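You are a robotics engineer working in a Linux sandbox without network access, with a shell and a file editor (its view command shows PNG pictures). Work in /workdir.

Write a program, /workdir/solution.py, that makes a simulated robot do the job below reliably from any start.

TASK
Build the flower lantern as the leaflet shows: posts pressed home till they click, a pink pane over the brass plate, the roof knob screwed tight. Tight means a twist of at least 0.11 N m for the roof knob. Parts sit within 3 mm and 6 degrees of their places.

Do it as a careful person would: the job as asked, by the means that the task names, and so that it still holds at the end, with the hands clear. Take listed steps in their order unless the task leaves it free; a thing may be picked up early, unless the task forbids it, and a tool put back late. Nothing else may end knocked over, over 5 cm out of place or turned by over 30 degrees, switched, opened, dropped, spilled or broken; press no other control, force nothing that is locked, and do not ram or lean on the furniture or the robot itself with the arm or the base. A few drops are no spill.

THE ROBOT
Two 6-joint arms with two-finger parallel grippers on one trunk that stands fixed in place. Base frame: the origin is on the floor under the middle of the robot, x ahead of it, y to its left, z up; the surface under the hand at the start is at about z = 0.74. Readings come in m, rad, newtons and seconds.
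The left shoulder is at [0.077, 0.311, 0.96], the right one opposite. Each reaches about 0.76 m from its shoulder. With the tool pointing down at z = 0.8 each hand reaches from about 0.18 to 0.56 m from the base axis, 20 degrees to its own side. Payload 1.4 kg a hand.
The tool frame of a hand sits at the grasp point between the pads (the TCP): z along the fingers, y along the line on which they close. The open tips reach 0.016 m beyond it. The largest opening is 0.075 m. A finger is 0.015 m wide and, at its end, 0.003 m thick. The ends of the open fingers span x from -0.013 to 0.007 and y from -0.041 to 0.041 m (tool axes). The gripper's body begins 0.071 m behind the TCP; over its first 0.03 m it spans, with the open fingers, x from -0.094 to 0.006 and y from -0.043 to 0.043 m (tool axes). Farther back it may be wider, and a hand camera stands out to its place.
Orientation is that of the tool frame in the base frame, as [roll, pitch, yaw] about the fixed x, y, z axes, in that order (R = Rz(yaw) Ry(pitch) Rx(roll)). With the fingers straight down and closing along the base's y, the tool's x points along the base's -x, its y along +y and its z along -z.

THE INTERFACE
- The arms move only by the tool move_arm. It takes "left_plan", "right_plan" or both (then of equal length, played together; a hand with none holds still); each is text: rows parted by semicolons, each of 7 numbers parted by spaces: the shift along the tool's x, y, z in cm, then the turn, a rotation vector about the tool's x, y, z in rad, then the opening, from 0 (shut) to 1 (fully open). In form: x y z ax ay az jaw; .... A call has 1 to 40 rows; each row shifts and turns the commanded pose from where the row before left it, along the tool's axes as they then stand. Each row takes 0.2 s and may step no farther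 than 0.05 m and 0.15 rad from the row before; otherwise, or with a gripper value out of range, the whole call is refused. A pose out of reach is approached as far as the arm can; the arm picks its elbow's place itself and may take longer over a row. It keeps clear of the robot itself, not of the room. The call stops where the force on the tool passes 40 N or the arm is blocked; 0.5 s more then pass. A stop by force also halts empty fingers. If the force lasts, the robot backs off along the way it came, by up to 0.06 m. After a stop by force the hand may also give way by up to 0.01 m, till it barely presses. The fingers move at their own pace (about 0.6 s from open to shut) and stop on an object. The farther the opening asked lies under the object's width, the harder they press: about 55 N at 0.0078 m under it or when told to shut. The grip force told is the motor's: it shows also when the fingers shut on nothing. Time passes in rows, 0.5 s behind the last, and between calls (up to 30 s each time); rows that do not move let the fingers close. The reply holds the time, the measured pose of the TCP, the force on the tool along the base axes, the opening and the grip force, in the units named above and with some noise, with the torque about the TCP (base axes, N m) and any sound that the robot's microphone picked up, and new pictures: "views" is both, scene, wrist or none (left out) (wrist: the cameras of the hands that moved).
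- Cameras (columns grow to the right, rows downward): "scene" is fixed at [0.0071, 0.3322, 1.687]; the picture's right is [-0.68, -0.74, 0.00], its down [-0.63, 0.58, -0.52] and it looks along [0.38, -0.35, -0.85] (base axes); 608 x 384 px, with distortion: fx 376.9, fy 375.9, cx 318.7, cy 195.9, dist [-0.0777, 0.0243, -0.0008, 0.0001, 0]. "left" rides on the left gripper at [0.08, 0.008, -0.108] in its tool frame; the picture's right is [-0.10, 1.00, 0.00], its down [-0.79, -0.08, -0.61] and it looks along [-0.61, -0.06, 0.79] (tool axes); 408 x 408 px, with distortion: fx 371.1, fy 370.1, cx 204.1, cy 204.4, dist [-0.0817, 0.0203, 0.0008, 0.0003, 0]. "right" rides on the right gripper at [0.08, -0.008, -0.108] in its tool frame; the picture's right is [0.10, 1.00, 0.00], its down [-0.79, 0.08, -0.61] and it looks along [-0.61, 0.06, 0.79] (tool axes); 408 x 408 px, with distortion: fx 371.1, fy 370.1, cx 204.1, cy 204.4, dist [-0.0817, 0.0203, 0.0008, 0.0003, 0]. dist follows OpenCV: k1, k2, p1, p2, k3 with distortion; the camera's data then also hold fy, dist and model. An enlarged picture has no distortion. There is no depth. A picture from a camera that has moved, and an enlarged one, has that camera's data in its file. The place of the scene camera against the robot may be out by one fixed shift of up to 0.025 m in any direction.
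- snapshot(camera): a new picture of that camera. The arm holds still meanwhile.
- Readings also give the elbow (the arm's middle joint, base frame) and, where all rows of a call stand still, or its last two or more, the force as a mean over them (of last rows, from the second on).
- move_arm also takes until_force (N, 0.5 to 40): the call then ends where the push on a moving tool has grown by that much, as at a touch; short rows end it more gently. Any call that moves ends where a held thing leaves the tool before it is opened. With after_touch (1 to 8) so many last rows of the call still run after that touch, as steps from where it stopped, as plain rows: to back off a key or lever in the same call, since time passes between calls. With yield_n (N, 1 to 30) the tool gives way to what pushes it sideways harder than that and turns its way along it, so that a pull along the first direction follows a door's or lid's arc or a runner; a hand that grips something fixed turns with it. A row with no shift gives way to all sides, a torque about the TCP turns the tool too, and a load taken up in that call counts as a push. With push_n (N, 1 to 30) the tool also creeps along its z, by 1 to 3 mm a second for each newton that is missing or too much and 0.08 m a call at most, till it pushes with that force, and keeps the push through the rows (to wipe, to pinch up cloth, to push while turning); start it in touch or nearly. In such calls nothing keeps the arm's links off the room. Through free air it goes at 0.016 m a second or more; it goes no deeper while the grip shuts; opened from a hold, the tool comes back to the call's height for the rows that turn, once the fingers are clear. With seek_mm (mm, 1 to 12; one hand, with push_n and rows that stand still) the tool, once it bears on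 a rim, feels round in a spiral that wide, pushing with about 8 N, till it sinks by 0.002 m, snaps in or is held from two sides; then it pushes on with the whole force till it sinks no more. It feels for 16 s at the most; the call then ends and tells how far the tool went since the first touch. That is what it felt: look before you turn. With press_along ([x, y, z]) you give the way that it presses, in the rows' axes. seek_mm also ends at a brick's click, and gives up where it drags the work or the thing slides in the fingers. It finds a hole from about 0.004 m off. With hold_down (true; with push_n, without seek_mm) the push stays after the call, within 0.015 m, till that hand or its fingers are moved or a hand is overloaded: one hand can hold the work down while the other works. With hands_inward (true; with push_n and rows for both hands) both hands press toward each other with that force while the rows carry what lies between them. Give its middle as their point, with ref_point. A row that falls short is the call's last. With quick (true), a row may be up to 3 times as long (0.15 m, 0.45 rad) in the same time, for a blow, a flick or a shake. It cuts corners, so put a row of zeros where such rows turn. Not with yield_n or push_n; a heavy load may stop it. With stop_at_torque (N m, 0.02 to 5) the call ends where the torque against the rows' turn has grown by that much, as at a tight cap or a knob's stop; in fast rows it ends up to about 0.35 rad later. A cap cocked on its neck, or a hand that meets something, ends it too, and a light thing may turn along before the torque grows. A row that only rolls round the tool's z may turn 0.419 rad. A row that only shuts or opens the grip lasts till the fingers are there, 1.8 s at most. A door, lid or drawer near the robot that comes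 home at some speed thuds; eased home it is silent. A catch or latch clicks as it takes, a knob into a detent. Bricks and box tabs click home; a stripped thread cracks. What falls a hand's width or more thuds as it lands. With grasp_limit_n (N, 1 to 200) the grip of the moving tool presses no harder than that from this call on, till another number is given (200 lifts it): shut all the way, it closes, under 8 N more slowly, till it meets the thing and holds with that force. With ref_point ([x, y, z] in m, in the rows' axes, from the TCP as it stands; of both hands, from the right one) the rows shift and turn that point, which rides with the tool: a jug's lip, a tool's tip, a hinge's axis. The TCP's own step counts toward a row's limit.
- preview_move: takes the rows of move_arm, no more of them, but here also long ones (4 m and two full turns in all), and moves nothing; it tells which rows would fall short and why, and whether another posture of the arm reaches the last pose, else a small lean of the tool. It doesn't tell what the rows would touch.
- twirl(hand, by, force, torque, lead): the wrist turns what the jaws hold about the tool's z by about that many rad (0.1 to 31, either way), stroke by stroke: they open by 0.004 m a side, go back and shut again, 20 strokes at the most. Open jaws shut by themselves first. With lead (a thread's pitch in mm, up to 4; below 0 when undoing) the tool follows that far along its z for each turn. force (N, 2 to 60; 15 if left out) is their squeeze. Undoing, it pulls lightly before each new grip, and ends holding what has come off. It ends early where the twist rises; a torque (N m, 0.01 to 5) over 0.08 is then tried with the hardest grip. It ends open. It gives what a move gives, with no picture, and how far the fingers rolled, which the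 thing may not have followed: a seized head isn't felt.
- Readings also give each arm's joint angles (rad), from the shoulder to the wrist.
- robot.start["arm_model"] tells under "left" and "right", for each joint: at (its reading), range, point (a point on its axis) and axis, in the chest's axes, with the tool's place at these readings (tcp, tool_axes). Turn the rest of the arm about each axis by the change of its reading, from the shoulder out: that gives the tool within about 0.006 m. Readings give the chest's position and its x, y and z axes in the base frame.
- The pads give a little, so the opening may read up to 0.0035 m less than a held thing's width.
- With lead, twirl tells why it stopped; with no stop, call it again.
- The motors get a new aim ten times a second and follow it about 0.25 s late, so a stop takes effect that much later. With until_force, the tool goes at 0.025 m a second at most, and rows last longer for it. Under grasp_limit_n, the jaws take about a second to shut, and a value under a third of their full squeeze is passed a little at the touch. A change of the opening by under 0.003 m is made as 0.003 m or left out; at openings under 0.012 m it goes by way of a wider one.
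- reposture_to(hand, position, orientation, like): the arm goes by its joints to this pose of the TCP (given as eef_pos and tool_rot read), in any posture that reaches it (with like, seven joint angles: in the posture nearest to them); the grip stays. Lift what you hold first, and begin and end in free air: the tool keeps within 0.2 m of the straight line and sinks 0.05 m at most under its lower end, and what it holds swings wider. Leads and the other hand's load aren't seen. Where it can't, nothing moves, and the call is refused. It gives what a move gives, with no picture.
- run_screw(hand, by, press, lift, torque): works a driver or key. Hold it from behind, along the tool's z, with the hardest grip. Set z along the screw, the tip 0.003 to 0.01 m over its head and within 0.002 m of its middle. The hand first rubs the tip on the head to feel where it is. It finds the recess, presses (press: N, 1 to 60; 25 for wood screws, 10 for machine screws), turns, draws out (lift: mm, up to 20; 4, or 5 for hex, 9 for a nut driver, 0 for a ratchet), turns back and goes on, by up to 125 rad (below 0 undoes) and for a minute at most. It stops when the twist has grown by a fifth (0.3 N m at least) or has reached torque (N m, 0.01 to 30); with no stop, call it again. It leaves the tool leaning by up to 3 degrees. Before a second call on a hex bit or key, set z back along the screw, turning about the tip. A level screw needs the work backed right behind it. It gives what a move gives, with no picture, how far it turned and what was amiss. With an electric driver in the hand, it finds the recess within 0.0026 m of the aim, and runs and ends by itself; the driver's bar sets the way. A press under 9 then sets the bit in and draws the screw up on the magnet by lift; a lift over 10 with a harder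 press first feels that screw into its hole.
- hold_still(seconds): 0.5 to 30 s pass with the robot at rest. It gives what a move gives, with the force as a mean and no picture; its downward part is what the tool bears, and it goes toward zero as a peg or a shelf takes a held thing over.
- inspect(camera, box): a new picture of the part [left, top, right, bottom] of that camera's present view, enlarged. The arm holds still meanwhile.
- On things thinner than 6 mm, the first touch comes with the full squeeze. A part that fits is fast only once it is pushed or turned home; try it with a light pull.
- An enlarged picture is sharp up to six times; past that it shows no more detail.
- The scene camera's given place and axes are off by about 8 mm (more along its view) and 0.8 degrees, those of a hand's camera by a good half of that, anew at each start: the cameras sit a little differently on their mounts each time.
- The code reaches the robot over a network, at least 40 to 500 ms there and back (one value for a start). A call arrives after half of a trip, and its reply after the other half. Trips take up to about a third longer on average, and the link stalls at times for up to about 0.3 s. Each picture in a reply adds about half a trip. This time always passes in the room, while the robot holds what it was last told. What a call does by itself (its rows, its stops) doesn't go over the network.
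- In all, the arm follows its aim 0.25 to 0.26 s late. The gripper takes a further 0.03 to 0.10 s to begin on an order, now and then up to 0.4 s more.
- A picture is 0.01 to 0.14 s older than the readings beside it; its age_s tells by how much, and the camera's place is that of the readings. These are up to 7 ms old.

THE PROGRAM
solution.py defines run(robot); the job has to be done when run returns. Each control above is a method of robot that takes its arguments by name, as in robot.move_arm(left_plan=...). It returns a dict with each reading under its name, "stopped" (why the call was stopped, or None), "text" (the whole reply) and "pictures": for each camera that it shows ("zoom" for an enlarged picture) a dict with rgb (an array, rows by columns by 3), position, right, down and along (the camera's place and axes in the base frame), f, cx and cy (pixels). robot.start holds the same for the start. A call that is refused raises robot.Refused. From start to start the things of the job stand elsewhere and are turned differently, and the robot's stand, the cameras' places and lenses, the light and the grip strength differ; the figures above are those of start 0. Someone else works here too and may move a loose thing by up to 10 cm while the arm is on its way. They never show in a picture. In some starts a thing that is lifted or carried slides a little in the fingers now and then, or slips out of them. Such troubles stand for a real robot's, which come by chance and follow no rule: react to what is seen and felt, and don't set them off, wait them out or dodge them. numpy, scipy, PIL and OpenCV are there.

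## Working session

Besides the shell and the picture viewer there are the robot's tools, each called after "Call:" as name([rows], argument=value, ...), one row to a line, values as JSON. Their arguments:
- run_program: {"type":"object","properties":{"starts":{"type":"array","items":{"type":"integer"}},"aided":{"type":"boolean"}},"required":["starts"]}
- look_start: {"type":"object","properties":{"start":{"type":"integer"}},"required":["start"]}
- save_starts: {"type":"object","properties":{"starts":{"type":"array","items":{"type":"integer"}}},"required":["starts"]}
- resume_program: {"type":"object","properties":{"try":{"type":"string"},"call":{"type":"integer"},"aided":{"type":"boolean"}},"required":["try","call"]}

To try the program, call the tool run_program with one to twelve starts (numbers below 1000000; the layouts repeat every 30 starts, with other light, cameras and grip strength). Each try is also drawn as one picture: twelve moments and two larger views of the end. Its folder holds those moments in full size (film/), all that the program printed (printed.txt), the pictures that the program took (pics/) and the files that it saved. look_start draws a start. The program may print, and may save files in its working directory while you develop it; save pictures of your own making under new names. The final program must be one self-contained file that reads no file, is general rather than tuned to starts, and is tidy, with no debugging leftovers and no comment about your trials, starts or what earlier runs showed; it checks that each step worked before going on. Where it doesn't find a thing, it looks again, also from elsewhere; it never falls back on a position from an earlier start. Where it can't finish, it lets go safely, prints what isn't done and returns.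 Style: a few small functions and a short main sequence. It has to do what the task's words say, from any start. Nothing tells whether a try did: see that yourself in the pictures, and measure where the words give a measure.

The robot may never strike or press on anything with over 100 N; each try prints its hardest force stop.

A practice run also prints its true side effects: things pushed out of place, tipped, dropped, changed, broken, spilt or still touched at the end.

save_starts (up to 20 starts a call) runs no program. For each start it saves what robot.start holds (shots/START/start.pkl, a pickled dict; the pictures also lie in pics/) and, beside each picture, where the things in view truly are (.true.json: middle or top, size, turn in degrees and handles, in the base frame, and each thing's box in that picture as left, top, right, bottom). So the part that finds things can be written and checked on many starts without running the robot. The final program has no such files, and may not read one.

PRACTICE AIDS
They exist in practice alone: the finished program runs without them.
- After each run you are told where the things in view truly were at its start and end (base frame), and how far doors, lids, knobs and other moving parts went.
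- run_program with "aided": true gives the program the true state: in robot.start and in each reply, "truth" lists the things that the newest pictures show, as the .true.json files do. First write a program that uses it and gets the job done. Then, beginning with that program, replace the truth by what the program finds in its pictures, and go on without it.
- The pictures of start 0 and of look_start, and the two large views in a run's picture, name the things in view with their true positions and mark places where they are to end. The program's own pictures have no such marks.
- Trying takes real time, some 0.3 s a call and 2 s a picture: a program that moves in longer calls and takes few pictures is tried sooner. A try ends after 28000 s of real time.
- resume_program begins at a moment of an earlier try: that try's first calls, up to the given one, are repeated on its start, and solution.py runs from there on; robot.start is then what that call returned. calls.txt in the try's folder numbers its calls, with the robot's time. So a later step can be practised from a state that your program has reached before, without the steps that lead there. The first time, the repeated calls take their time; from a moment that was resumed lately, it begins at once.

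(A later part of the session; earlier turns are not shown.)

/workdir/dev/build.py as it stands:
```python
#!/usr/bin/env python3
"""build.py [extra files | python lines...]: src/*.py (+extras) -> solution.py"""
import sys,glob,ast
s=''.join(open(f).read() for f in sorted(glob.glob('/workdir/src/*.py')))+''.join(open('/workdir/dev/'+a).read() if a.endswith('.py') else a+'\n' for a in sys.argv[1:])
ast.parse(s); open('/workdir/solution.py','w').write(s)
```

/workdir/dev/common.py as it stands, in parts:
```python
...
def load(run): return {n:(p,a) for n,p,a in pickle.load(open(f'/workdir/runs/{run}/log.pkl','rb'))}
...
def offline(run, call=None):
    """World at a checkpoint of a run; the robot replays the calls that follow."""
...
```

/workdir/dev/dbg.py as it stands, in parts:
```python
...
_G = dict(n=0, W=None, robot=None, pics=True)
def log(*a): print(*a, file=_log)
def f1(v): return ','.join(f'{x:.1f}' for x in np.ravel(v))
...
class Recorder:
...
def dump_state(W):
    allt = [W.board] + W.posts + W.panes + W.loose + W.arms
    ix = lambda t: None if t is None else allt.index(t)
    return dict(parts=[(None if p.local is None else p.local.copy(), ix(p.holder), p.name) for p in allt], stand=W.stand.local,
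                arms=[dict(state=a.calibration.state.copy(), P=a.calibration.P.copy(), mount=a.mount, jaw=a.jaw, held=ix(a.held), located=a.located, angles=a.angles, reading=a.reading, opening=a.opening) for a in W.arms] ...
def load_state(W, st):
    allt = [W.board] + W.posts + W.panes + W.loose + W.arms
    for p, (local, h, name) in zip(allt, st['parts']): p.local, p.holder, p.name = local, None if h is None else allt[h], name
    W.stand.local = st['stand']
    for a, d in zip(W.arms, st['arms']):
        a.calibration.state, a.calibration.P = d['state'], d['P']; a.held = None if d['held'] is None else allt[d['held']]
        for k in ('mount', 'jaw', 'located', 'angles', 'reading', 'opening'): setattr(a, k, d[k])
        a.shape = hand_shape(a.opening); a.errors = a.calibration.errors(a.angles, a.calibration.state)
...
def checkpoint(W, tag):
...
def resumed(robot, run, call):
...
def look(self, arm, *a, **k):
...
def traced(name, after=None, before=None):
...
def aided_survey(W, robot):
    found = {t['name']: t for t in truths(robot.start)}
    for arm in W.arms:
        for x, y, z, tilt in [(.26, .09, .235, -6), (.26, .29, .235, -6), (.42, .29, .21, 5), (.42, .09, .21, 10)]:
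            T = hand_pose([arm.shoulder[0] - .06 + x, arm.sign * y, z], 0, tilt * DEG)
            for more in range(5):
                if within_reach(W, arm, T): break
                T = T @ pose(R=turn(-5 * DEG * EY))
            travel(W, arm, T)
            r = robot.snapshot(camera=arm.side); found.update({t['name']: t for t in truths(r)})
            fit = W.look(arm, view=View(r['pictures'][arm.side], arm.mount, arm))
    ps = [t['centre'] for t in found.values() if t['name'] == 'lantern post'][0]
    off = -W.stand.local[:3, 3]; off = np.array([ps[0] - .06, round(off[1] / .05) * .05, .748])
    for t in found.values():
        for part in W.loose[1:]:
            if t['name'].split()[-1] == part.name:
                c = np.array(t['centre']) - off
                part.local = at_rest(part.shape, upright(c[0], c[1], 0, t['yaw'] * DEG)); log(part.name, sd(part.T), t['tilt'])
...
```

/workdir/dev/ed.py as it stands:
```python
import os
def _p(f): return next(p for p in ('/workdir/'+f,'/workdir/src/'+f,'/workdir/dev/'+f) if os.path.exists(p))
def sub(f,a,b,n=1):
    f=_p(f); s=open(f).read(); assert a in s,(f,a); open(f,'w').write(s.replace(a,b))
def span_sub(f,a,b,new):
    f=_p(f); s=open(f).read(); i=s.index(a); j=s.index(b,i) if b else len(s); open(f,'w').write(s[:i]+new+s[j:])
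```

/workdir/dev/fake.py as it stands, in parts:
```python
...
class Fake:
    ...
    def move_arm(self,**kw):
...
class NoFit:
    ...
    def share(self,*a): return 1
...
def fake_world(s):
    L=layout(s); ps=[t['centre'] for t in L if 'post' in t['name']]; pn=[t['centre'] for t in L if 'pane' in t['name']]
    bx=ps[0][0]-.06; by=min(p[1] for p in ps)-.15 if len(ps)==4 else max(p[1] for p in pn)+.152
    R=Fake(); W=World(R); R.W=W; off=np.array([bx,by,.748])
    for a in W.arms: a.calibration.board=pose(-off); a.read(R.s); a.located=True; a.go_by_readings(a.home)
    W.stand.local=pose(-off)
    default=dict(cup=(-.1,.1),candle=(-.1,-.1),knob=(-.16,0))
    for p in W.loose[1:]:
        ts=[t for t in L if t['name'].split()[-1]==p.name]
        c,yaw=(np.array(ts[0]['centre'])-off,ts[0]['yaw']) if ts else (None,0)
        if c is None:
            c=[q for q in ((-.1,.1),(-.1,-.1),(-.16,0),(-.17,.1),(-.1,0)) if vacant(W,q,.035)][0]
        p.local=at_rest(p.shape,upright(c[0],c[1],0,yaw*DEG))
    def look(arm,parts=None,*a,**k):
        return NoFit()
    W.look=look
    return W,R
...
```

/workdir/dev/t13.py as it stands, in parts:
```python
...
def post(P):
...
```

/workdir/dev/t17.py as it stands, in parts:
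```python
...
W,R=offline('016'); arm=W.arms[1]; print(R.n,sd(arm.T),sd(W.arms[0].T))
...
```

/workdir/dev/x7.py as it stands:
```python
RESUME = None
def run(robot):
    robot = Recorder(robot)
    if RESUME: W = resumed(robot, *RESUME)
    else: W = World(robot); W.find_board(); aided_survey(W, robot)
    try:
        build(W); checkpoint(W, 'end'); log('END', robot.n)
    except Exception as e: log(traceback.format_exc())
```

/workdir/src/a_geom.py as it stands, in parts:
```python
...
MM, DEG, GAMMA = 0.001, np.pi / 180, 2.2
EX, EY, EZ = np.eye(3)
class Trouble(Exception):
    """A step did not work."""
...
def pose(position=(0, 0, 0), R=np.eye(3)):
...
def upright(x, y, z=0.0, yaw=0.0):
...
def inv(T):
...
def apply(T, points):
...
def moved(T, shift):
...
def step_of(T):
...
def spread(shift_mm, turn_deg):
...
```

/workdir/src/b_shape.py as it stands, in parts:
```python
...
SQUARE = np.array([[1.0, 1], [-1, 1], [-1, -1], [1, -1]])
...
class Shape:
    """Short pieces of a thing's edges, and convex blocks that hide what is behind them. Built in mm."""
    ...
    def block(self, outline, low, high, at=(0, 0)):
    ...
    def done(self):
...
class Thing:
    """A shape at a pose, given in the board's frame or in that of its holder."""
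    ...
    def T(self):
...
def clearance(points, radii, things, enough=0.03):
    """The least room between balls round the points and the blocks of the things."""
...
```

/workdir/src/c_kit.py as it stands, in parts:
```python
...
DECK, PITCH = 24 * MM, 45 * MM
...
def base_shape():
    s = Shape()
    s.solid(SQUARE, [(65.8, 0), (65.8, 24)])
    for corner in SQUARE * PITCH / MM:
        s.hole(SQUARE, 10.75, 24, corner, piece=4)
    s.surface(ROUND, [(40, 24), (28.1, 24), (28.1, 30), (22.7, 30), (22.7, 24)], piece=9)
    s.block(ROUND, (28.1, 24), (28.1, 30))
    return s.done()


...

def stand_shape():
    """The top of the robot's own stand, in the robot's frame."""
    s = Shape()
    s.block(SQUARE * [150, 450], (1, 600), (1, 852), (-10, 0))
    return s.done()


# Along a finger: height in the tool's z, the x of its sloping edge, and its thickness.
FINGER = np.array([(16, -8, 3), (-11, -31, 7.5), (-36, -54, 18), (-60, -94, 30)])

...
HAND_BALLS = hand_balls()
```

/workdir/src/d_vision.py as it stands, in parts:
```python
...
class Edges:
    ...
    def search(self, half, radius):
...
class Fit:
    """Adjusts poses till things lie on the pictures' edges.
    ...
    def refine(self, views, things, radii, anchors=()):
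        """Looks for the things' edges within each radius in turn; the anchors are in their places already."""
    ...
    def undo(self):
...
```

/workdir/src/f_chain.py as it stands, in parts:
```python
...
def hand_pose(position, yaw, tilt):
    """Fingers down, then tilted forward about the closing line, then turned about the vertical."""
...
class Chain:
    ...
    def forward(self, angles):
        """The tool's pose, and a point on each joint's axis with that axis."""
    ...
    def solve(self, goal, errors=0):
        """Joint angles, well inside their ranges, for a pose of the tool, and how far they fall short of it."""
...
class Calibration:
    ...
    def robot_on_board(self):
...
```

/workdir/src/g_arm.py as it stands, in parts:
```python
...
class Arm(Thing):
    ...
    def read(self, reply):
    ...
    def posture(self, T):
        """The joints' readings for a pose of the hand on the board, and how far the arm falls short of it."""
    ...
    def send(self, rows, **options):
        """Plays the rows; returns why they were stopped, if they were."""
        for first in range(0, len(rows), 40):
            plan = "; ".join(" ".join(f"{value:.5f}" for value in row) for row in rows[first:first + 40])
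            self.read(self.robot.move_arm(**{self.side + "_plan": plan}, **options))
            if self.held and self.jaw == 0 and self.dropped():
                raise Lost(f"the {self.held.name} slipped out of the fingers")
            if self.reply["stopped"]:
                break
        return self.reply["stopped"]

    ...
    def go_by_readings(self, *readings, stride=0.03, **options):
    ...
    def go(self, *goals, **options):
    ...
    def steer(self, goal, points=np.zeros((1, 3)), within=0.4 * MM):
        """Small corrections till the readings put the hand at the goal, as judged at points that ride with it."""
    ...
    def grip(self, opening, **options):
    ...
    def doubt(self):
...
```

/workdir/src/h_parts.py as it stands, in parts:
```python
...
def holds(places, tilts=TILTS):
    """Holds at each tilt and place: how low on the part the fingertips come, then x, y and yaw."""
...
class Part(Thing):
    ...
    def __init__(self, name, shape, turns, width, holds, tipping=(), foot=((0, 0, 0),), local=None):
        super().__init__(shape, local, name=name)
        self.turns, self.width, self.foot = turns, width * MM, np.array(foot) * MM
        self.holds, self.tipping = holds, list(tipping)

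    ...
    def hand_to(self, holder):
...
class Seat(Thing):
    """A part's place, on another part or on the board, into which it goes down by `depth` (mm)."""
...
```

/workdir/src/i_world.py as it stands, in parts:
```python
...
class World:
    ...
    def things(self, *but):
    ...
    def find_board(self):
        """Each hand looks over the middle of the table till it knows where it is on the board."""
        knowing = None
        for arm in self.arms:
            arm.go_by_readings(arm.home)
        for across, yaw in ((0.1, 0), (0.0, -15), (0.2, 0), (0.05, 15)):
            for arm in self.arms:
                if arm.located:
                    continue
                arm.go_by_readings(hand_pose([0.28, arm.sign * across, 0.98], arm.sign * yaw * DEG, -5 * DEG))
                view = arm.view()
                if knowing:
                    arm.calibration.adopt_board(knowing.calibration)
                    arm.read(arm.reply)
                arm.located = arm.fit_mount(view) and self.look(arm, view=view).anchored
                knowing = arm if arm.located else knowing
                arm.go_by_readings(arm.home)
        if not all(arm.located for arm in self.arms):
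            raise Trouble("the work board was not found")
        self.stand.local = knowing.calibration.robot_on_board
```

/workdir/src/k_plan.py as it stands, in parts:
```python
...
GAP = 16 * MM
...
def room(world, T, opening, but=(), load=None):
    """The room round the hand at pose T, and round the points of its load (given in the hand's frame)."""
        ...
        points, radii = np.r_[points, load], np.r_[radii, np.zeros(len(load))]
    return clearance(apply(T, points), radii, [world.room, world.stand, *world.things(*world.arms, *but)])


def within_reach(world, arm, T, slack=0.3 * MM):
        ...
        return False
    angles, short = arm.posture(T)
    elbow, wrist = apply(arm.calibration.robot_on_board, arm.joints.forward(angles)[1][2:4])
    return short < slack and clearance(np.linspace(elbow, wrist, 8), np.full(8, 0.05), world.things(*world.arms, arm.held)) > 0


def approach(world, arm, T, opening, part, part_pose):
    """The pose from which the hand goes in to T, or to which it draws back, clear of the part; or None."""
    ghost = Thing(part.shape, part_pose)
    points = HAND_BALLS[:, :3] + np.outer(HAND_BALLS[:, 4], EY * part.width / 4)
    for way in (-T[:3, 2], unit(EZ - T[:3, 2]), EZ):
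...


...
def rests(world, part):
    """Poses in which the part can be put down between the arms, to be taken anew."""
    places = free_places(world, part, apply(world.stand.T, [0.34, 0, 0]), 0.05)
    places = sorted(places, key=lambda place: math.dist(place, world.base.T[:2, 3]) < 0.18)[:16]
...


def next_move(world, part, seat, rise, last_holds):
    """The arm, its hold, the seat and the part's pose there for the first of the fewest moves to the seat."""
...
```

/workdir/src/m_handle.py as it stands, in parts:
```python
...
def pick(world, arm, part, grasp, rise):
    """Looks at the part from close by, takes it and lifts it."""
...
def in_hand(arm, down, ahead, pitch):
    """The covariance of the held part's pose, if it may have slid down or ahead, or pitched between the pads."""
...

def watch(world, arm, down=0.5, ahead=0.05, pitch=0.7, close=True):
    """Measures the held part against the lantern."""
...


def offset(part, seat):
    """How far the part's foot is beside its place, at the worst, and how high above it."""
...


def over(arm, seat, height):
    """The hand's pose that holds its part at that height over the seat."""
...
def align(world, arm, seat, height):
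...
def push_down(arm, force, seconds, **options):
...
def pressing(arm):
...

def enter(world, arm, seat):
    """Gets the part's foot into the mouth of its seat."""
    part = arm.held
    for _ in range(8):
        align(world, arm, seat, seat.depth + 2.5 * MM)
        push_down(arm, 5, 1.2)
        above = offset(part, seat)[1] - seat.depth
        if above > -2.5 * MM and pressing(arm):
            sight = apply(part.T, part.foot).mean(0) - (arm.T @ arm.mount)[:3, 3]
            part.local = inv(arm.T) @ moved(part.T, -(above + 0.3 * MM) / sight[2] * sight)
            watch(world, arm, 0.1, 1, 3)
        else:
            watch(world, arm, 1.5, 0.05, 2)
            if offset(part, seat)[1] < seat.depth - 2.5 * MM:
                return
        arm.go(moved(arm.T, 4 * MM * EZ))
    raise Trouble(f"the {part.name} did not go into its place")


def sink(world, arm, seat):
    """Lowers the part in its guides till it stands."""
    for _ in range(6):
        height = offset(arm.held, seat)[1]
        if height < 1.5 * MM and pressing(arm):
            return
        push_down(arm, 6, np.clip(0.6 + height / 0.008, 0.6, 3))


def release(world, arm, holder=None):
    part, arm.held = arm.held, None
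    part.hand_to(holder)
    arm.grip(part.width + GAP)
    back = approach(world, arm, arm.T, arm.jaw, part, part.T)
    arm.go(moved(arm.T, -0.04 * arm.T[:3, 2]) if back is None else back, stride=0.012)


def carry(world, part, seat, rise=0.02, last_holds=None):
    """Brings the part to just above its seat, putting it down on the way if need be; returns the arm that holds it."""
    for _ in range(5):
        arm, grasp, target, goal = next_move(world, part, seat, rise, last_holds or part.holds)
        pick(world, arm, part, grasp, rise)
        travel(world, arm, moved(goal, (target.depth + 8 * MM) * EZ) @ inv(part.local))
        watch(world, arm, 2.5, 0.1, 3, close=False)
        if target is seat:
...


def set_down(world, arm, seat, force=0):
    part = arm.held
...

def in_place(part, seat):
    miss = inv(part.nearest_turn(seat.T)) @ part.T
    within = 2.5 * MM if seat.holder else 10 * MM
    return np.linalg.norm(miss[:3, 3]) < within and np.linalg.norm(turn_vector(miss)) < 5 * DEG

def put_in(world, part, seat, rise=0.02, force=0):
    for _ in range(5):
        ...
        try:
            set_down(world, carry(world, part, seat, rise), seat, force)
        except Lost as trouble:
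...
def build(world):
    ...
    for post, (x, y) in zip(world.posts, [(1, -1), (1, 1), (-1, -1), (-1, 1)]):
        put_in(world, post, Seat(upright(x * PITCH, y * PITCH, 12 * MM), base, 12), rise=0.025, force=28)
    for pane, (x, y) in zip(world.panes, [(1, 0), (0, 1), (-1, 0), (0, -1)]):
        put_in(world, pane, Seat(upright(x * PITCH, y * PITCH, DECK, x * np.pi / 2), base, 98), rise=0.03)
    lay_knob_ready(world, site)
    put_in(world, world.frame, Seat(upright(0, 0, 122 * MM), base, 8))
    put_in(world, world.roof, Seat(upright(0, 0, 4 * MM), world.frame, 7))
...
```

```bash
cd /workdir/dev; python3 - <<'E'
from ed import *
sub('c_kit.py','(28.1, 30), (22.7, 30)','(28.1, 30.2), (22.7, 30.2)')
sub('g_arm.py','''            self.read(self.robot.move_arm(**{self.side + "_plan": plan}, **options))
''','''            self.read(self.robot.move_arm(**{self.side + "_plan": plan}, **options))
            if self.held and any(sound in str(self.reply.get("heard")) for sound in ("snap", "click")):
                self.held.clicked = True
''')
sub('h_parts.py','self.holds, self.tipping = holds, list(tipping)','self.holds, self.tipping, self.clicked = holds, list(tipping), False')
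span_sub('m_handle.py','def watch(','def offset(','''def follow_hold(world, arm, view):
    """Corrects the held part's pose if the picture shows that it has shifted between the fingers."""
    part, tried = arm.held, []
    for down, pitch, radius, handicap in ((0.2, 0.2, 4, 0), (3, 0.5, 16, 0.08), (3, 4, 16, 0.1), (8, 10, 40, 0.12)):
        fit = Fit({part: in_hand(arm, down, down / 4, pitch)}, world.things())
        tried.append((fit.refine([view], [part], np.geomspace(radius, 2.5, 3)).share(part) - handicap, part.local))
        fit.undo()
    part.local = max(tried, key=lambda entry: entry[0])[1]


def watch(world, arm, close=True):
    """Measures the held part against the lantern."""
    part, base, view = arm.held, world.base, arm.view()
    follow_hold(world, arm, view)
    free = {base: base.doubt([1, 1, 0.01], 0.01, 1)} | {part: in_hand(arm, 0.3, 0.05, 0.3)}
    return world.look(arm, free, part if close else None, radius=8, view=view)


''')
span_sub('m_handle.py','def enter(','def carry(','''def enter(world, arm, seat):
    """Gets the part's foot into the mouth of its seat."""
    part = arm.held
    for _ in range(8):
        align(world, arm, seat, seat.depth + 2.5 * MM)
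        push_down(arm, 5, 1)
        watch(world, arm, close=False)
        above = offset(part, seat)[1] - seat.depth
        if above < -2.5 * MM or part.clicked:
            return
        if pressing(arm):
            sight = apply(part.T, part.foot).mean(0) - (arm.T @ arm.mount)[:3, 3]
            part.local = inv(arm.T) @ moved(part.T, -(above + 0.5 * MM) / sight[2] * sight)
        ease(arm)
        arm.go(moved(arm.T, 3 * MM * EZ))
    raise Trouble(f"the {part.name} did not go into its place")


def sink(world, arm, seat):
    """Lowers the part in its guides till it stands."""
    part = arm.held
    for force in (5, 5, 5, 5, 8, 8):
        height = offset(part, seat)[1]
        if height > 15 * MM:
            arm.steer(over(arm, seat, max(height - 30 * MM, 8 * MM)), within=0.8 * MM)
            watch(world, arm, close=False)
        elif part.clicked or height < 4 * MM and pressing(arm):
            return
        else:
            push_down(arm, force, 0.8 + max(height, 0) / 0.008)


def ease(arm):
    """Takes the pressure off."""
    for _ in range(4):
        if arm.force[2] > 3.5:
            arm.go(moved(arm.T, (arm.force[2] - 1) / 3000 * EZ))


def release(world, arm, holder=None):
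    ease(arm)
    part, arm.held = arm.held, None
    part.hand_to(holder)
    arm.grip(part.width + GAP)
    back = approach(world, arm, arm.T, arm.jaw, part, part.T)
    arm.go(moved(arm.T, -0.04 * arm.T[:3, 2]) if back is None else back, stride=0.012)
    world.look(arm, {world.base: world.base.doubt([1, 1, 0.01], 0.01, 1)} | {part: part.doubt(2, 2, 2)})


def press_home(world, post, seat):
    """Takes the post anew with the wrist straight above it, and pushes harder and harder till it clicks."""
    for _ in range(3):
        if post.clicked:
            return
        arm, grasp, _, _ = next_move(world, post, seat, 0, holds([[42], [56], [72]], [15, 10, 20]))
        pick(world, arm, post, grasp, 0)
        start = arm.T
        for force in range(8, 33, 4):
            if not post.clicked and math.dist(arm.T[:2, 3], start[:2, 3]) < 4 * MM:
                push_down(arm, force, 1)
        release(world, arm, seat.holder)
    if not post.clicked:
        raise Trouble("a post did not click")


''')
sub('m_handle.py','watch(world, arm, 2.5, 0.1, 3, close=False)','watch(world, arm, close=False)')
span_sub('m_handle.py','def set_down(','def in_place(','''def set_down(world, arm, seat):
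    if seat.depth:
        enter(world, arm, seat)
    else:
        arm.steer(over(arm, seat, 3 * MM), within=1.5 * MM)
    sink(world, arm, seat)
    release(world, arm, seat.holder)


''')
sub('m_handle.py','rise=0.02, force=0):','rise=0.02):')
sub('m_handle.py','rise), seat, force)','rise), seat)')
sub('m_handle.py','''        put_in(world, post, Seat(upright(x * PITCH, y * PITCH, 12 * MM), base, 12), rise=0.025, force=28)
''','''        seat = Seat(upright(x * PITCH, y * PITCH, 14 * MM), base, 10)
        put_in(world, post, seat, rise=0.025)
        press_home(world, post, seat)
''')
sub('m_handle.py','122 * MM','124 * MM')
sub('m_handle.py','within = 2.5 * MM if seat.holder else 10 * MM','within = 3.5 * MM if seat.holder else 10 * MM')
sub('dbg.py',"ix(p.holder), p.name)","ix(p.holder), (p.name, getattr(p, 'clicked', 0)))")
sub('dbg.py',"p.local, p.holder, p.name = local, None if h is None else allt[h], name","p.local, p.holder, p.clicked = local, None if h is None else allt[h], name[1] is True")
E
cat >> tr.py <<'E'
traced('press_home', None, lambda W, p, seat: (_G.update(seat=seat), checkpoint(W, 'press')))
def _fh(W, arm, view): _G['fh'] = arm.held.local
def _fh2(o, W, arm, view):
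    d = step_of(inv(_G['fh']) @ arm.held.local) / spread(1, 1)
    if np.abs(d).max() > .6: log('  SHIFTED', f1(d))
traced('follow_hold', _fh2, _fh)
E
./build.py dbg.py tr.py x7.py "RESUME=('023_start23',125)"
```

```text
(no output)
```

Call:
resume_program(try="023_start23", call=125, aided=true)

```text
start 23: the program ran to its end; ended at 716 s after 412 calls; force stops 0; side effects: none; picture: runs/025_start23/film.png
truly, at the start (base frame, m): candle cup middle [0.399, 0.12, 0.758], turned -45.0 degrees; battery candle middle [0.464, 0.259, 0.778], turned -24.0 degrees; flower pane middle [0.536, -0.252, 0.797], turned 0.0 degrees; flower pane middle [0.536, -0.312, 0.797], turned 0.0 degrees; flower pane middle [0.536, -0.432, 0.797], turned 0.0 degrees; flower pane middle [0.536, -0.372, 0.797], turned 0.0 degrees; top frame middle [0.327, 0.248, 0.753], turned 6.0 degrees; lantern roof middle [0.327, -0.411, 0.783], turned -171.0 degrees; lantern post middle [0.553, 0.23, 0.807], turned -90.0 degrees; lantern post middle [0.553, 0.17, 0.807], turned -90.0 degrees; lantern post middle [0.553, 0.11, 0.807], turned -90.0 degrees; lantern post middle [0.553, 0.05, 0.807], turned -90.0 degrees; roof knob middle [0.312, -0.294, 0.762], turned 111.0 degrees; lantern base middle [0.493, -0.1, 0.763], turned -90.0 degrees; work board middle [0.448, -0.1, 0.753], turned -90.0 degrees
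truly, at the end (base frame, m): candle cup middle [0.371, -0.164, 0.782], turned -54.0 degrees; battery candle middle [0.371, -0.164, 0.806], turned -61.0 degrees; flower pane middle [0.415, -0.164, 0.821], turned 90.0 degrees; flower pane middle [0.37, -0.208, 0.821], turned 0.0 degrees; flower pane middle [0.325, -0.163, 0.821], turned 90.0 degrees; top frame middle [0.327, 0.248, 0.753], turned 6.0 degrees; lantern roof middle [0.327, -0.411, 0.783], turned -171.0 degrees; lantern post middle [0.325, -0.209, 0.821], turned -180.0 degrees; lantern post middle [0.415, -0.209, 0.821], turned -90.0 degrees; roof knob middle [0.312, -0.294, 0.762], turned 111.0 degrees; lantern base middle [0.37, -0.164, 0.763], turned -90.0 degrees; work board middle [0.448, -0.1, 0.753], turned -90.0 degrees
the pane is not where it was
the frame was not caught
the frame was not caught
the frame was not caught
the frame was not caught
the frame was not caught
```

```bash
cd /workdir; dev/lg 025 . 400 | grep -v ' watch \| pick \| release \|FINAL\|sunk' | head -100
```

```text
== cup c 125 t 179.8
== candle c 125 t 179.8
== base c 125 t 179.8
== post c 125 t 179.8
  chose right  tilt 40.0 -5.8,0,72.8 headings 0,.3
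  picked .019 1.6,.3,-.2,.5,-.4,-.4
  aligned .4,.8,13.3,0,-.2,0 2.4,.6,-.5
  pushed 5 1.5,.3,8.3,-.1,-.6,-.1 -2.6,1.1,8.5
  aligned -.1,.2,12.3,0,0,-.2 -3.3,0,-.2
  pushed 5 0,.4,.1,0,0,-.2 -6.3,-1.3,11.9
  entered .4,-.1,.8,0,-.1,-.4 -6.3,-1.3,11.9
  chose right  tilt 15.0 -2.3,0,59.3 headings -.2,.3
  picked .0194 -.4,0,-.3,-1.0,-.1,-.1
    c172 move_arm {'push_n': 8} heard: snap
  pushed 8 -.5,-.2,-.3,-1.5,0,-.8 .7,-.8,10.6
== post c 177 t 242.7
  chose left  tilt 30.0 -4.5,0,73.4 headings 0,-89.7
  picked .019 -.4,-.1,.1,-.5,-.3,.2
  aligned 0,-.4,12.3,.2,.1,-.1 2.7,-2.5,0
  pushed 5 -.1,-.5,.8,.2,.1,-.1 -6.0,4.9,-.4
  entered -.7,.2,1.0,.3,0,.3 -6.0,4.9,-.4
  pushed 5 0,-.9,-.5,.1,-.3,.2 -6.6,6.8,4.3
  pushed 5 .2,-1.2,-.8,.1,-.3,.2 -4.1,4.9,5.2
  chose right  tilt 15.0 0,-2.3,59.3 headings -.2,-.7
  picked .0194 -1.2,0,-.2,-.4,-.3,-.2
    c214 move_arm {'push_n': 8} heard: snap
  pushed 8 .2,-.7,-1.6,-.4,-1.0,.4 1.6,1.4,11.1
== post c 218 t 305.6
  chose left  tilt 30.0 -4.5,0,73.4 headings 0,-90.3
  picked .019 -1.3,-.1,-.7,.1,-.5,-.4
  aligned -.5,.6,11.7,.1,.4,.1 1.9,-3.2,1.4
  pushed 5 .6,.2,1.3,-.1,0,.1 4.7,-5.1,7.4
  entered 1.2,.8,1.8,0,-.2,.1 4.7,-5.1,7.4
  chose right  tilt 15.0 0,-2.3,59.3 headings 0,-1.2
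  picked .0194 0,.1,-1.2,.1,-.3,-.3
  pushed 8 2.5,-.1,2.0,-.3,-1.1,.8 -1.9,.9,9.8
    c251 move_arm {'push_n': 12} heard: snap
  pushed 12 2.2,-.8,1.0,-.4,-1.0,.9 -1.3,.5,12.6
== post c 255 t 362.1
  chose left  tilt 20.0 -3.1,0,73.4 headings 0,-90.2
  picked .0194 .3,0,1.1,.1,.1,-.2
  aligned -.6,.1,11.6,.1,.1,0 3.6,-6.2,-.5
  pushed 5 .3,0,3.7,.2,-.1,0 -.3,-.3,1.6
  entered .2,.2,4.1,.2,-.2,0 -.3,-.3,1.6
  pushed 5 .1,.1,-.6,.2,-.2,0 2.5,-2.4,8.4
  chose right  tilt 15.0 0,-2.3,59.3 headings 0,-.4
  picked .0194 -1.1,0,-.3,0,-.1,0
  pushed 8 .1,-.5,-.6,-.5,-.7,.8 -.2,-.5,10.4
    c294 move_arm {'push_n': 12} heard: snap
  pushed 12 .3,-1.1,-1.9,-.6,-.7,.8 1.0,.4,15.3
== pane c 298 t 426.1
  chose right  tilt 10.0 -9.6,0,87.0 headings 0,89.6
  picked .0024 .2,-.4,-.3,-.1,.1,.6
  aligned 1.7,-.2,100.2,-.1,-.2,0 3.7,.6,1.1
  pushed 5 1.5,.2,90.6,-.2,-.2,0 4.5,1.6,1.0
  entered 1.5,.3,91.0,-.2,-.1,0 4.5,1.6,1.0
  pushed 5 .1,.8,.3,0,0,-.1 .3,.3,6.5
== pane c 343 t 479.9
  chose right  tilt 10.0 -9.6,0,87.0 headings 0,-.3
  picked .0024 1.1,0,1.3,.2,.2,-.1
  aligned .5,1.3,99.7,-.1,.1,-.2 3.1,1.8,1.4
  pushed 5 .1,1.3,90.7,-.2,.1,-.2 2.5,2.0,1.4
  entered 0,1.1,90.5,-.3,.1,-.2 2.5,2.0,1.4
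  pushed 5 -1.3,1.7,-.6,.3,0,.4 .5,.4,4.6
== pane c 376 t 520.9
  chose right  tilt 10.0 -9.6,0,87.0 headings 0,89.6
  picked .0024 0,-.2,.3,-.2,.1,.1
  aligned 1.1,-.1,100.5,.1,.3,.1 3.0,1.0,.6
  pushed 5 .9,0,93.8,0,.3,.1 .9,1.2,1.9
  entered 1.2,-.1,94.5,0,.2,.2 .9,1.2,1.9
  pushed 5 .1,.3,1.5,0,0,-.1 -.7,-.9,6.2
== pane c 412 t 566.4
  chose right  tilt 10.0 -9.6,0,87.0 headings 0,0
  FIND pane
  truth {'name': 'flower pane', 'centre': [.536, -.432, .797], 'size': [.076, .003, .098], 'yaw': 0, 'tilt': 2, 'foot_top_z': [.748, .846]}
  chose right  tilt 10.0 -9.6,0,87.0 headings 0,0
  picked .0024 1.5,-.1,2.4,-.4,.3,.1
  aligned .4,1.6,100.0,0,-.1,0 2.4,.8,-.1
  pushed 5 -.5,1.5,94.3,0,0,0 -.7,.7,2.4
  entered 0,1.4,94.3,0,0,.2 -.7,.7,2.4
  SHIFTED 1.0,0,1.1,0,-.9,0
  pushed 5 .6,1.0,1.7,.2,-.7,0 2.1,1.7,7.8
== frame c 461 t 626.0
  chose left  tilt 30.0 -4.5,46.4,19.4 headings 6.0,-.2
    c463 move_arm {} left hand out of reach, approached as far as the arm can: row 10 (row 10: the arm would meet the robot's body; short by .011 m and .017 rad)
    c465 move_arm {} left hand out of reach, approached as far as the arm can: row 1 (row 1: the arm would meet the robot's body; short by .012 m and .017 rad)
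    c466 move_arm {} left hand out of reach, approached as far as the arm can: row 1 (row 1: the arm would meet the robot's body; short by .026 m and .017 rad)
    c467 move_arm {} left hand out of reach, approached as far as the arm can: row 1 (row 1: the arm would meet the robot's body; short by .027 m and .017 rad)
    c468 move_arm {} left hand out of reach, approached as far as the arm can: row 1 (row 1: the arm would meet the robot's body; short by .026 m and .017 rad)
    c469 move_arm {} left hand out of reach, approached as far as the arm can: row 1 (row 1: the arm would meet the robot's body; short by .026 m and .017 rad)
    c470 move_arm {} left hand out of reach, approached as far as the arm can: row 1 (row 1: the arm would meet the robot's body; short by .025 m and .017 rad)
    c471 move_arm {} left hand out of reach, approached as far as the arm can: row 1 (row 1: the arm would meet the robot's body; short by .026 m and .017 rad)
    c472 move_arm {} left hand out of reach, approached as far as the arm can: row 1 (row 1: the arm would meet the robot's body; short by .027 m and .017 rad)
    c473 move_arm {} left hand out of reach, approached as far as the arm can: row 1 (row 1: the arm would meet the robot's body; short by .025 m and .017 rad)
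    c474 move_arm {} left hand out of reach, approached as far as the arm can: row 1 (row 1: the arm would meet the robot's body; short by .027 m and .017 rad)
  FIND frame
  truth {'name': 'top frame', 'centre': [.327, .248, .753], 'size': [.122, .122, .011], 'yaw': 6.0, 'tilt': 0, 'foot_top_z': [.748, .759]}
  chose left  tilt 30.0 -4.5,46.4,19.4 headings 6.0,-.2
    c478 move_arm {} left hand out of reach, approached as far as the arm can: row 8 (row 8: the arm would meet the robot's body; short by .008 m and .017 rad)
    c480 move_arm {} left hand out of reach, approached as far as the arm can: row 1 (row 1: the arm would meet the robot's body; short by .009 m and 0 rad)
```

```bash
cd /workdir/dev; cat > x10.py <<'E'
def run(robot):
    robot = Recorder(robot); W = resumed(robot, '019_start23', 28); arm = W.arms[0]; out = []
    arm.go_by_readings(hand_pose([.36, .3, .93], 0, 0))
    for y in (.05, .18, .31, .42):
      for z in (.765, .84, .92):
        for tilt in (-20, 0, 20, 40, 60):
            for head in (-50, 0, 50):
                T = hand_pose([.42, y, z], head * DEG, tilt * DEG)
                rows = arm.rows(arm.reading, T, 5, 5) + arm.rows(T, moved(T, -.2699 * EX), .01)
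                plan = "; ".join(" ".join(f"{value:.5f}" for value in row) for row in rows)
                out.append((y, z, tilt, head, robot.r.preview_move(left_plan=plan)))
    pickle.dump(out, open('prev.pkl', 'wb'))
E
./build.py dbg.py x10.py
```

```text
(no output)
```

Call:
resume_program(try="019_start23", call=28)

```text
start 23: the program ran to its end; ended at 100 s after 181 calls; force stops 0; side effects: none; picture: runs/026_start23/film.png
truly, at the start (base frame, m): candle cup middle [0.399, 0.12, 0.758], turned -45.0 degrees; battery candle middle [0.464, 0.259, 0.778], turned -24.0 degrees; flower pane middle [0.536, -0.252, 0.797], turned 0.0 degrees; flower pane middle [0.536, -0.312, 0.797], turned 0.0 degrees; flower pane middle [0.536, -0.432, 0.797], turned 0.0 degrees; flower pane middle [0.536, -0.372, 0.797], turned 0.0 degrees; top frame middle [0.327, 0.248, 0.753], turned 6.0 degrees; lantern roof middle [0.327, -0.411, 0.783], turned -171.0 degrees; lantern post middle [0.553, 0.23, 0.807], turned -90.0 degrees; lantern post middle [0.553, 0.17, 0.807], turned -90.0 degrees; lantern post middle [0.553, 0.11, 0.807], turned -90.0 degrees; lantern post middle [0.553, 0.05, 0.807], turned -90.0 degrees; roof knob middle [0.312, -0.294, 0.762], turned 111.0 degrees; lantern base middle [0.493, -0.1, 0.763], turned -90.0 degrees; work board middle [0.448, -0.1, 0.753], turned -90.0 degrees
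truly, at the end (base frame, m): candle cup middle [0.399, 0.12, 0.758], turned -45.0 degrees; battery candle middle [0.464, 0.259, 0.778], turned -24.0 degrees; flower pane middle [0.536, -0.252, 0.797], turned 0.0 degrees; flower pane middle [0.536, -0.312, 0.797], turned 0.0 degrees; flower pane middle [0.536, -0.432, 0.797], turned 0.0 degrees; flower pane middle [0.536, -0.372, 0.797], turned 0.0 degrees; top frame middle [0.327, 0.248, 0.753], turned 6.0 degrees; lantern roof middle [0.327, -0.411, 0.783], turned -171.0 degrees; lantern post middle [0.553, 0.23, 0.807], turned -90.0 degrees; lantern post middle [0.553, 0.11, 0.807], turned -90.0 degrees; lantern post middle [0.553, 0.05, 0.807], turned -90.0 degrees; roof knob middle [0.312, -0.294, 0.762], turned 111.0 degrees; work board middle [0.448, -0.1, 0.753], turned -90.0 degrees; lantern base middle [0.493, -0.1, 0.763], turned -90.0 degrees; lantern leaflet middle [0.766, -0.167, 0.873], turned -86.0 degrees
```

```bash
cd /workdir; dev/lg 025 "== frame" 400 | grep -v 'move_arm' | tail -12;  python3 -c "
import pickle
o=pickle.load(open('runs/026_start23/prev.pkl','rb'))
for i in (4,97,100,103): print(o[i][:4],list(o[i][4])[:9],o[i][4]['text'][:700])"
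```

```text
  truth {'name': 'top frame', 'centre': [.327, .248, .753], 'size': [.122, .122, .011], 'yaw': 6.0, 'tilt': 0, 'foot_top_z': [.748, .759]}
  chose left  tilt 30.0 -4.5,46.4,19.4 headings 6.0,-.2
  n0508 pick l board 129/131  .4,-.9,.1,.2,.1,.1 | frame 154/172 -.3,0,.2,0,.1,.3
  FIND frame
  truth {'name': 'top frame', 'centre': [.327, .248, .753], 'size': [.122, .122, .011], 'yaw': 6.0, 'tilt': 0, 'foot_top_z': [.748, .759]}
  chose left  tilt 30.0 -4.5,46.4,19.4 headings 6.0,-.2
  n0523 pick l board 136/137  .3,-.8,0,.2,.1,.1 | frame 148/172 -.1,-.1,0,0,.1,.3
  FIND frame
  truth {'name': 'top frame', 'centre': [.327, .248, .753], 'size': [.122, .122, .011], 'yaw': 6.0, 'tilt': 0, 'foot_top_z': [.748, .759]}
Traceback (most recent call last):
<run_path>.Trouble: the frame is not in its place

(0.05, 0.765, 0, 0) ['stopped', 'text', 'left hand would fall short', 'pictures'] left hand would fall short: row 27, 28 (row 27: the arm would meet the robot's body; short by 0.009 m and 0.0 rad; no clear posture reaches the last pose from here)
(0.31, 0.765, 20, 0) ['stopped', 'text', 'left hand would fall short', 'pictures'] left hand would fall short: row 14, 15, 16, 17, 18, 19, 20, 21, 22, 23, 24, 25, 26, 27, 28 (row 14: the arm would meet the robot's body; short by 0.012 m and 0.0 rad; no clear posture reaches the last pose from here)
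(0.31, 0.765, 40, 0) ['stopped', 'text', 'left hand would fall short', 'pictures'] left hand would fall short: row 12, 13, 14, 15, 16, 17, 18, 19, 20, 21, 22, 23, 24, 25, 26, 27, 28 (row 12: the arm would meet the robot's body; short by 0.01 m and 0.0 rad; no clear posture reaches the last pose from here)
(0.31, 0.765, 60, 0) ['stopped', 'text', 'left hand would fall short', 'pictures'] left hand would fall short: row 8, 9, 10, 11, 12, 13, 14, 15, 16, 17, 18, 19, 20, 21, 22, 23, 24, 25, 26, 27, 28 (row 8: joint 4 at its end (1 is at the shoulder); short by 0.012 m and 0.0 rad; no clear posture reaches the last pose from here)
```

```bash
cd /workdir/dev; cat > t22.py <<'E'
from common import *
import re
o=pickle.load(open('../runs/026_start23/prev.pkl','rb')); W,R=offline('019',28); a=W.arms[0]; C=a.joints
data=[]
for y,z,tilt,head,r in o:
    m=re.search(r'row (\d+): ([^;]*); short by ([\d.]+)',r['text'])
    if not m: data.append((y,z,tilt,head,.15,'ok')); continue
    data.append((y,z,tilt,head,.42-.01*(int(m[1])-1)+float(m[3]),m[2]))
pickle.dump(data,open('/tmp/prev.pkl','wb'))
if __name__=='__main__':
  for y,z,tilt,head,x,why in data:
    if 'body' in why and z<.9 and y in(.05,.31):
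        T=hand_pose([x,y,z],head*DEG,tilt*DEG); q,_=C.solve(T); cam=apply(T,[.087,0,-.117])
        print(y,z,tilt,head,f'{x:.3f}','cam',f1(cam/MM),'wrist',f1(C.forward(q)[1][4]/MM),'room',f1(clearance(apply(T,HAND_BALLS[:,:3]),HAND_BALLS[:,3],[Thing(stand_shape(),np.eye(4))],1)/MM))
  print(set(d[5] for d in data)); print(C.points)
E
python3 t22.py
```

```text
0.05 0.765 -20 50 0.201 cam 174.2,18.0,904.7 wrist 294.1,99.7,906.4 room 26.7
0.05 0.765 0 -50 0.214 cam 158.1,116.6,882.0 wrist 263.7,-17.0,931.3 room 4.0
0.05 0.765 0 0 0.169 cam 82.0,50.0,882.0 wrist 233.6,16.4,931.5 room 4.0
0.05 0.765 0 50 0.211 cam 155.1,-16.6,882.0 wrist 264.5,53.4,931.4 room 4.0
0.05 0.765 20 -50 0.251 cam 172.7,143.3,845.2 wrist 263.5,32.4,949.7 room 6.7
0.05 0.765 20 0 0.300 cam 178.2,50.0,845.2 wrist 310.1,21.5,945.7 room 12.2
0.05 0.765 20 50 0.265 cam 186.7,-43.3,845.2 wrist 278.5,6.6,933.1 room 20.7
0.05 0.765 40 -50 0.263 cam 171.8,158.7,798.7 wrist 234.9,82.5,946.2 room 5.8
0.05 0.765 40 0 0.318 cam 176.1,50.0,798.7 wrist 265.8,21.6,938.4 room 10.1
0.05 0.765 40 50 0.278 cam 186.8,-58.7,798.7 wrist 249.4,-39.1,909.4 room 20.8
0.05 0.765 60 -50 0.250 cam 156.9,160.9,748.2 wrist 183.1,127.3,920.2 room -9.1
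0.05 0.765 60 0 0.292 cam 147.2,50.0,748.2 wrist 183.0,20.3,908.9 room -18.8
0.05 0.84 -20 50 0.201 cam 174.2,18.0,979.7 wrist 294.2,99.6,981.4 room 40.1
0.05 0.84 0 -50 0.201 cam 145.1,116.6,957.0 wrist 249.6,-17.7,1006.3 room 39.6
0.05 0.84 0 0 0.169 cam 82.0,50.0,957.0 wrist 233.6,16.3,1006.4 room 22.0
0.05 0.84 0 50 0.201 cam 145.1,-16.6,957.0 wrist 253.6,52.7,1006.4 room 39.6
0.05 0.84 20 -50 0.206 cam 127.7,143.3,920.2 wrist 214.5,29.6,1024.7 room 34.5
0.05 0.84 20 0 0.175 cam 53.2,50.0,920.2 wrist 174.0,13.6,1016.6 room 18.8
0.05 0.84 20 50 0.206 cam 127.7,-43.3,920.2 wrist 214.1,3.4,1005.9 room 34.5
0.05 0.84 40 -50 0.216 cam 124.8,158.7,873.7 wrist 183.8,79.6,1020.9 room -4.3
0.05 0.84 40 0 0.187 cam 45.1,50.0,873.7 wrist 122.0,12.0,1002.6 room -4.3
0.05 0.84 60 -50 0.268 cam 174.9,160.9,823.2 wrist 202.1,128.3,995.4 room 8.9
0.05 0.84 60 0 0.322 cam 177.2,50.0,823.2 wrist 214.7,23.8,986.9 room 11.2
0.31 0.765 -20 -50 0.202 cam 175.2,342.0,904.7 wrist 301.2,223.3,894.6 room 26.7
0.31 0.765 -20 0 0.159 cam 117.3,310.0,904.7 wrist 294.4,311.9,892.7 room 6.9
0.31 0.765 -20 50 0.202 cam 175.2,278.0,904.7 wrist 299.9,399.7,894.1 room 26.7
0.31 0.765 0 -50 0.214 cam 158.1,376.6,882.0 wrist 281.5,271.1,931.3 room 4.0
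0.31 0.765 0 0 0.204 cam 117.0,310.0,882.0 wrist 287.5,312.1,931.3 room 4.0
0.31 0.765 0 50 0.214 cam 158.1,243.4,882.0 wrist 280.7,353.0,931.3 room 4.0
0.31 0.765 20 -50 0.252 cam 173.7,403.3,845.2 wrist 280.5,326.5,944.1 room 7.7
0.31 0.765 20 0 0.302 cam 180.2,310.0,845.2 wrist 323.6,311.6,949.9 room 14.2
0.31 0.765 20 50 0.265 cam 186.7,216.7,845.2 wrist 293.5,297.8,945.3 room 20.7
0.31 0.765 40 -50 0.263 cam 171.8,418.7,798.7 wrist 251.2,381.0,930.1 room 5.8
0.31 0.765 40 0 0.320 cam 178.1,310.0,798.7 wrist 277.0,311.6,946.0 room 12.1
0.31 0.765 40 50 0.278 cam 186.8,201.3,798.7 wrist 266.9,244.3,933.8 room 20.8
0.31 0.765 60 -50 0.252 cam 158.9,420.9,748.2 wrist 202.7,430.0,883.5 room -7.1
0.31 0.765 60 50 0.252 cam 158.9,199.1,748.2 wrist 205.2,193.3,890.7 room -7.1
0.31 0.84 -20 -50 0.201 cam 174.2,342.0,979.7 wrist 299.9,223.3,969.8 room 40.1
0.31 0.84 -20 0 0.184 cam 142.3,310.0,979.7 wrist 319.2,311.7,967.7 room 31.9
0.31 0.84 -20 50 0.201 cam 174.2,278.0,979.7 wrist 298.7,399.7,969.2 room 40.1
0.31 0.84 0 -50 0.202 cam 146.1,376.6,957.0 wrist 269.5,270.8,1006.3 room 40.0
0.31 0.84 0 0 0.227 cam 140.0,310.0,957.0 wrist 310.5,311.9,1006.4 room 74.0
0.31 0.84 0 50 0.202 cam 146.1,243.4,957.0 wrist 268.6,353.6,1006.3 room 40.0
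0.31 0.84 20 -50 0.207 cam 128.7,403.3,920.2 wrist 235.4,328.0,1018.6 room 34.5
0.31 0.84 20 0 0.251 cam 129.2,310.0,920.2 wrist 272.6,312.1,1024.8 room 42.2
0.31 0.84 20 50 0.207 cam 128.7,216.7,920.2 wrist 235.5,297.7,1020.2 room 34.5
0.31 0.84 40 -50 0.217 cam 125.8,418.7,873.7 wrist 203.6,386.2,1000.9 room -4.3
0.31 0.84 40 0 0.257 cam 115.1,310.0,873.7 wrist 214.0,312.5,1021.1 room -4.3
0.31 0.84 40 50 0.217 cam 125.8,201.3,873.7 wrist 205.3,239.2,1005.3 room -4.3
0.31 0.84 60 -50 0.269 cam 175.9,420.9,823.2 wrist 221.5,428.1,963.3 room 9.9
0.31 0.84 60 50 0.279 cam 185.9,199.1,823.2 wrist 233.3,197.1,972.0 room 19.9
{'ok', 'joint 3 at its end (1 is at the shoulder)', 'joint 6 at its end (1 is at the shoulder)', 'joint 4 at its end (1 is at the shoulder)', 'joint 3, 4 at its end (1 is at the shoulder)', "the arm would meet the robot's body"}
[[0.06 0.3  0.92]
 [0.08 0.29 0.96]
 [0.14 0.25 1.21]
 [0.36 0.12 1.21]
 [0.39 0.1  1.14]
 [0.36 0.12 1.1 ]]
```

```bash
cd /workdir/dev; python3 - <<'E'
from ed import *
span_sub('c_kit.py','def stand_shape','# Along a finger','''def stand_shape():
    """The robot's own stand and shoulders, in the robot's frame, with the margin that its arms keep from them."""
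    s = Shape()
    s.block(SQUARE * [163, 500], (1, 600), (1, 857))
    s.block(SQUARE * [120, 380], (1, 857), (1, 1000))
    return s.done()


''')
sub('k_plan.py','[world.room, world.stand, *world.things(','[world.room, *world.things(')
span_sub('k_plan.py','    angles, short = arm.posture(T)','def approach','''    angles, short = arm.posture(T)
    reading, joints, _ = arm.joints.forward(angles)
    forearm = apply(arm.calibration.robot_on_board, np.linspace(joints[2], joints[3], 8))
    return (short < slack and reading[0, 3] > 0.205
            and clearance(apply(reading, HAND_BALLS[-1:, :3]), HAND_BALLS[-1:, 3], [world.stand]) > -slack
            and clearance(forearm, np.full(8, 0.05), world.things(*world.arms, arm.held)) > 0)


''')
sub('k_plan.py','apply(world.stand.T, [0.34, 0, 0])','apply(world.arms[0].calibration.robot_on_board, [0.34, 0, 0])')
sub('i_world.py','''        self.stand.local = knowing.calibration.robot_on_board
''','')
sub('dbg.py','off = -W.stand.local[:3, 3]','off = -W.arms[0].calibration.robot_on_board[:3, 3]')
sub('dbg.py',"    W.stand.local = st['stand']\n","")
sub('fake.py',"    W.stand.local=pose(-off)\n","")
E
python3 - <<'E'
from common import *
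data=pickle.load(open('/tmp/prev.pkl','rb')); S=Thing(stand_shape(),np.eye(4)); bad=[];slack=[]
for y,z,tilt,head,x,why in data:
    if 'body' not in why and why!='ok': continue
    for xx in np.arange(.42,.1,-.001):
        T=hand_pose([xx,y,z],head*DEG,tilt*DEG)
        if xx<.205 or clearance(apply(T,HAND_BALLS[-1:,:3]),HAND_BALLS[-1:,3],[S])<0: break
    slack.append(xx-x)
    if xx<x-.001: print(y,z,tilt,head,round(x,3),round(xx,3))
print(np.percentile(slack,[10,50,90,100]))
E
./build.py dbg.py tr.py x7.py "RESUME=('025_start23',461)"; python3 mont.py a 4 408 ../runs/025_start23/n0{299,412,413}*a.jpg 2>/dev/null; dev=1; ./lg 025 "== pane c 298" 22; ./lg 025 "== pane c 412" 6
```

```text
0.42 0.765 40 -50 0.239 0.205
0.42 0.84 20 -50 0.208 0.205
0.42 0.84 40 -50 0.217 0.205
0.42 0.92 40 50 0.243 0.237
[0.   0.03 0.09 0.14]
== pane c 298 t 426.1
  chose right  tilt 10.0 -9.6,0,87.0 headings 0,89.6
  n0299 pick r board 103/103  .7,1.0,.1,-.1,.1,-.1 | pane 41/67 .5,2.0,0,1.1,.1,0
  n0306 pick r board 88/89  .8,-.1,.2,0,.2,0 | pane 32/33 -.3,-.9,0,-.3,-.1,.6
  picked .0024 .2,-.4,-.3,-.1,.1,.6
  n0310 watch r board 371/375  .3,-.2,0,0,.1,.1 | base 51/74 0,0,0,0,0,.2 | pane 48/53 -.1,0,0,.1,.1,-.1
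  n0316 watch r board 465/483  .8,-.3,-.2,.1,0,.1 | base 98/133 -.1,-.1,0,0,0,-.1 | pane 102/123 -.2,0,.1,0,.1,-.2
  n0322 watch r board 470/483  -.1,-.1,.1,-.1,0,0 | base 95/133 -.1,.1,0,0,0,0 | pane 107/123 .2,0,.1,0,-.1,0
  aligned 1.7,-.2,100.2,-.1,-.2,0 3.7,.6,1.1
  pushed 5 1.5,.2,90.6,-.2,-.2,0 4.5,1.6,1.0
  n0326 watch r board 356/361  -.2,.1,-.3,0,0,0 | base 60/82 0,.1,0,0,0,0 | pane 45/46 0,0,0,0,0,0
  entered 1.5,.3,91.0,-.2,-.1,0 4.5,1.6,1.0
  n0330 watch r board 318/323  -.1,.1,-.1,.1,0,.1 | base 56/90 0,.2,0,0,0,0 | pane 32/33 0,0,0,0,0,0
  n0333 watch r board 271/276  -.1,-.1,-.1,0,0,0 | base 49/89 -.2,0,0,0,0,-.1 | pane 16/21 0,0,0,0,0,0
  n0337 watch r board 222/226  -.2,-.3,.1,.1,-.1,0 | base 48/79 .5,-.2,0,0,0,0 | pane 5/7 0,0,0,0,0,0
  pushed 5 .1,.8,.3,0,0,-.1 .3,.3,6.5
  sunk .1,.8,.3,0,0,-.1 .3,.3,6.5
  n0342 release r board 232/236  -1.0,.5,.2,0,0,-.1 | base 58/92 -.5,.1,0,0,0,.1 | pane 24/25 -.4,-.2,-.2,.4,-.3,-.2
  FINAL pane .1,.4,.6,.3,-.4,-.3
== pane c 343 t 479.9
  chose right  tilt 10.0 -9.6,0,87.0 headings 0,-.3
  n0344 pick r board 80/83  .7,1.1,-.1,-.2,.1,-.2 | pane 62/67 .2,-.8,.1,1.4,0,-.3
== pane c 412 t 566.4
  chose right  tilt 10.0 -9.6,0,87.0 headings 0,0
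  n0413 pick r board 79/79  1.9,.8,.9,-.2,.4,0 | pane 30/67 .7,-1.4,0,-.9,.3,.3
  FIND pane
  truth {'name': 'flower pane', 'centre': [.536, -.432, .797], 'size': [.076, .003, .098], 'yaw': 0, 'tilt': 2, 'foot_top_z': [.748, .846]}
  chose right  tilt 10.0 -9.6,0,87.0 headings 0,0
```

Call:
resume_program(try="025_start23", call=461, aided=true)

```text
start 23: the program ran to its end; ended at 729 s after 81 calls; force stops 0; side effects: none; picture: runs/027_start23/film.png
truly, at the start (base frame, m): candle cup middle [0.399, 0.12, 0.758], turned -45.0 degrees; battery candle middle [0.464, 0.259, 0.778], turned -24.0 degrees; flower pane middle [0.536, -0.252, 0.797], turned 0.0 degrees; flower pane middle [0.536, -0.312, 0.797], turned 0.0 degrees; flower pane middle [0.536, -0.432, 0.797], turned 0.0 degrees; flower pane middle [0.536, -0.372, 0.797], turned 0.0 degrees; top frame middle [0.327, 0.248, 0.753], turned 6.0 degrees; lantern roof middle [0.327, -0.411, 0.783], turned -171.0 degrees; lantern post middle [0.553, 0.23, 0.807], turned -90.0 degrees; lantern post middle [0.553, 0.17, 0.807], turned -90.0 degrees; lantern post middle [0.553, 0.11, 0.807], turned -90.0 degrees; lantern post middle [0.553, 0.05, 0.807], turned -90.0 degrees; roof knob middle [0.312, -0.294, 0.762], turned 111.0 degrees; lantern base middle [0.493, -0.1, 0.763], turned -90.0 degrees; work board middle [0.448, -0.1, 0.753], turned -90.0 degrees
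truly, at the end (base frame, m): flower pane middle [0.415, -0.164, 0.821], turned 90.0 degrees; flower pane middle [0.37, -0.209, 0.821], turned 0.0 degrees; flower pane middle [0.325, -0.163, 0.821], turned 90.0 degrees; top frame middle [0.37, -0.165, 0.878], turned 90.0 degrees; lantern roof middle [0.369, -0.165, 0.911], turned 180.0 degrees; lantern post middle [0.325, -0.119, 0.821], turned -180.0 degrees; lantern post middle [0.325, -0.209, 0.821], turned -180.0 degrees; lantern post middle [0.415, -0.209, 0.821], turned -90.0 degrees; roof knob middle [0.312, -0.294, 0.762], turned 111.0 degrees; lantern base middle [0.37, -0.164, 0.763], turned -90.0 degrees; work board middle [0.448, -0.1, 0.753], turned -90.0 degrees
```

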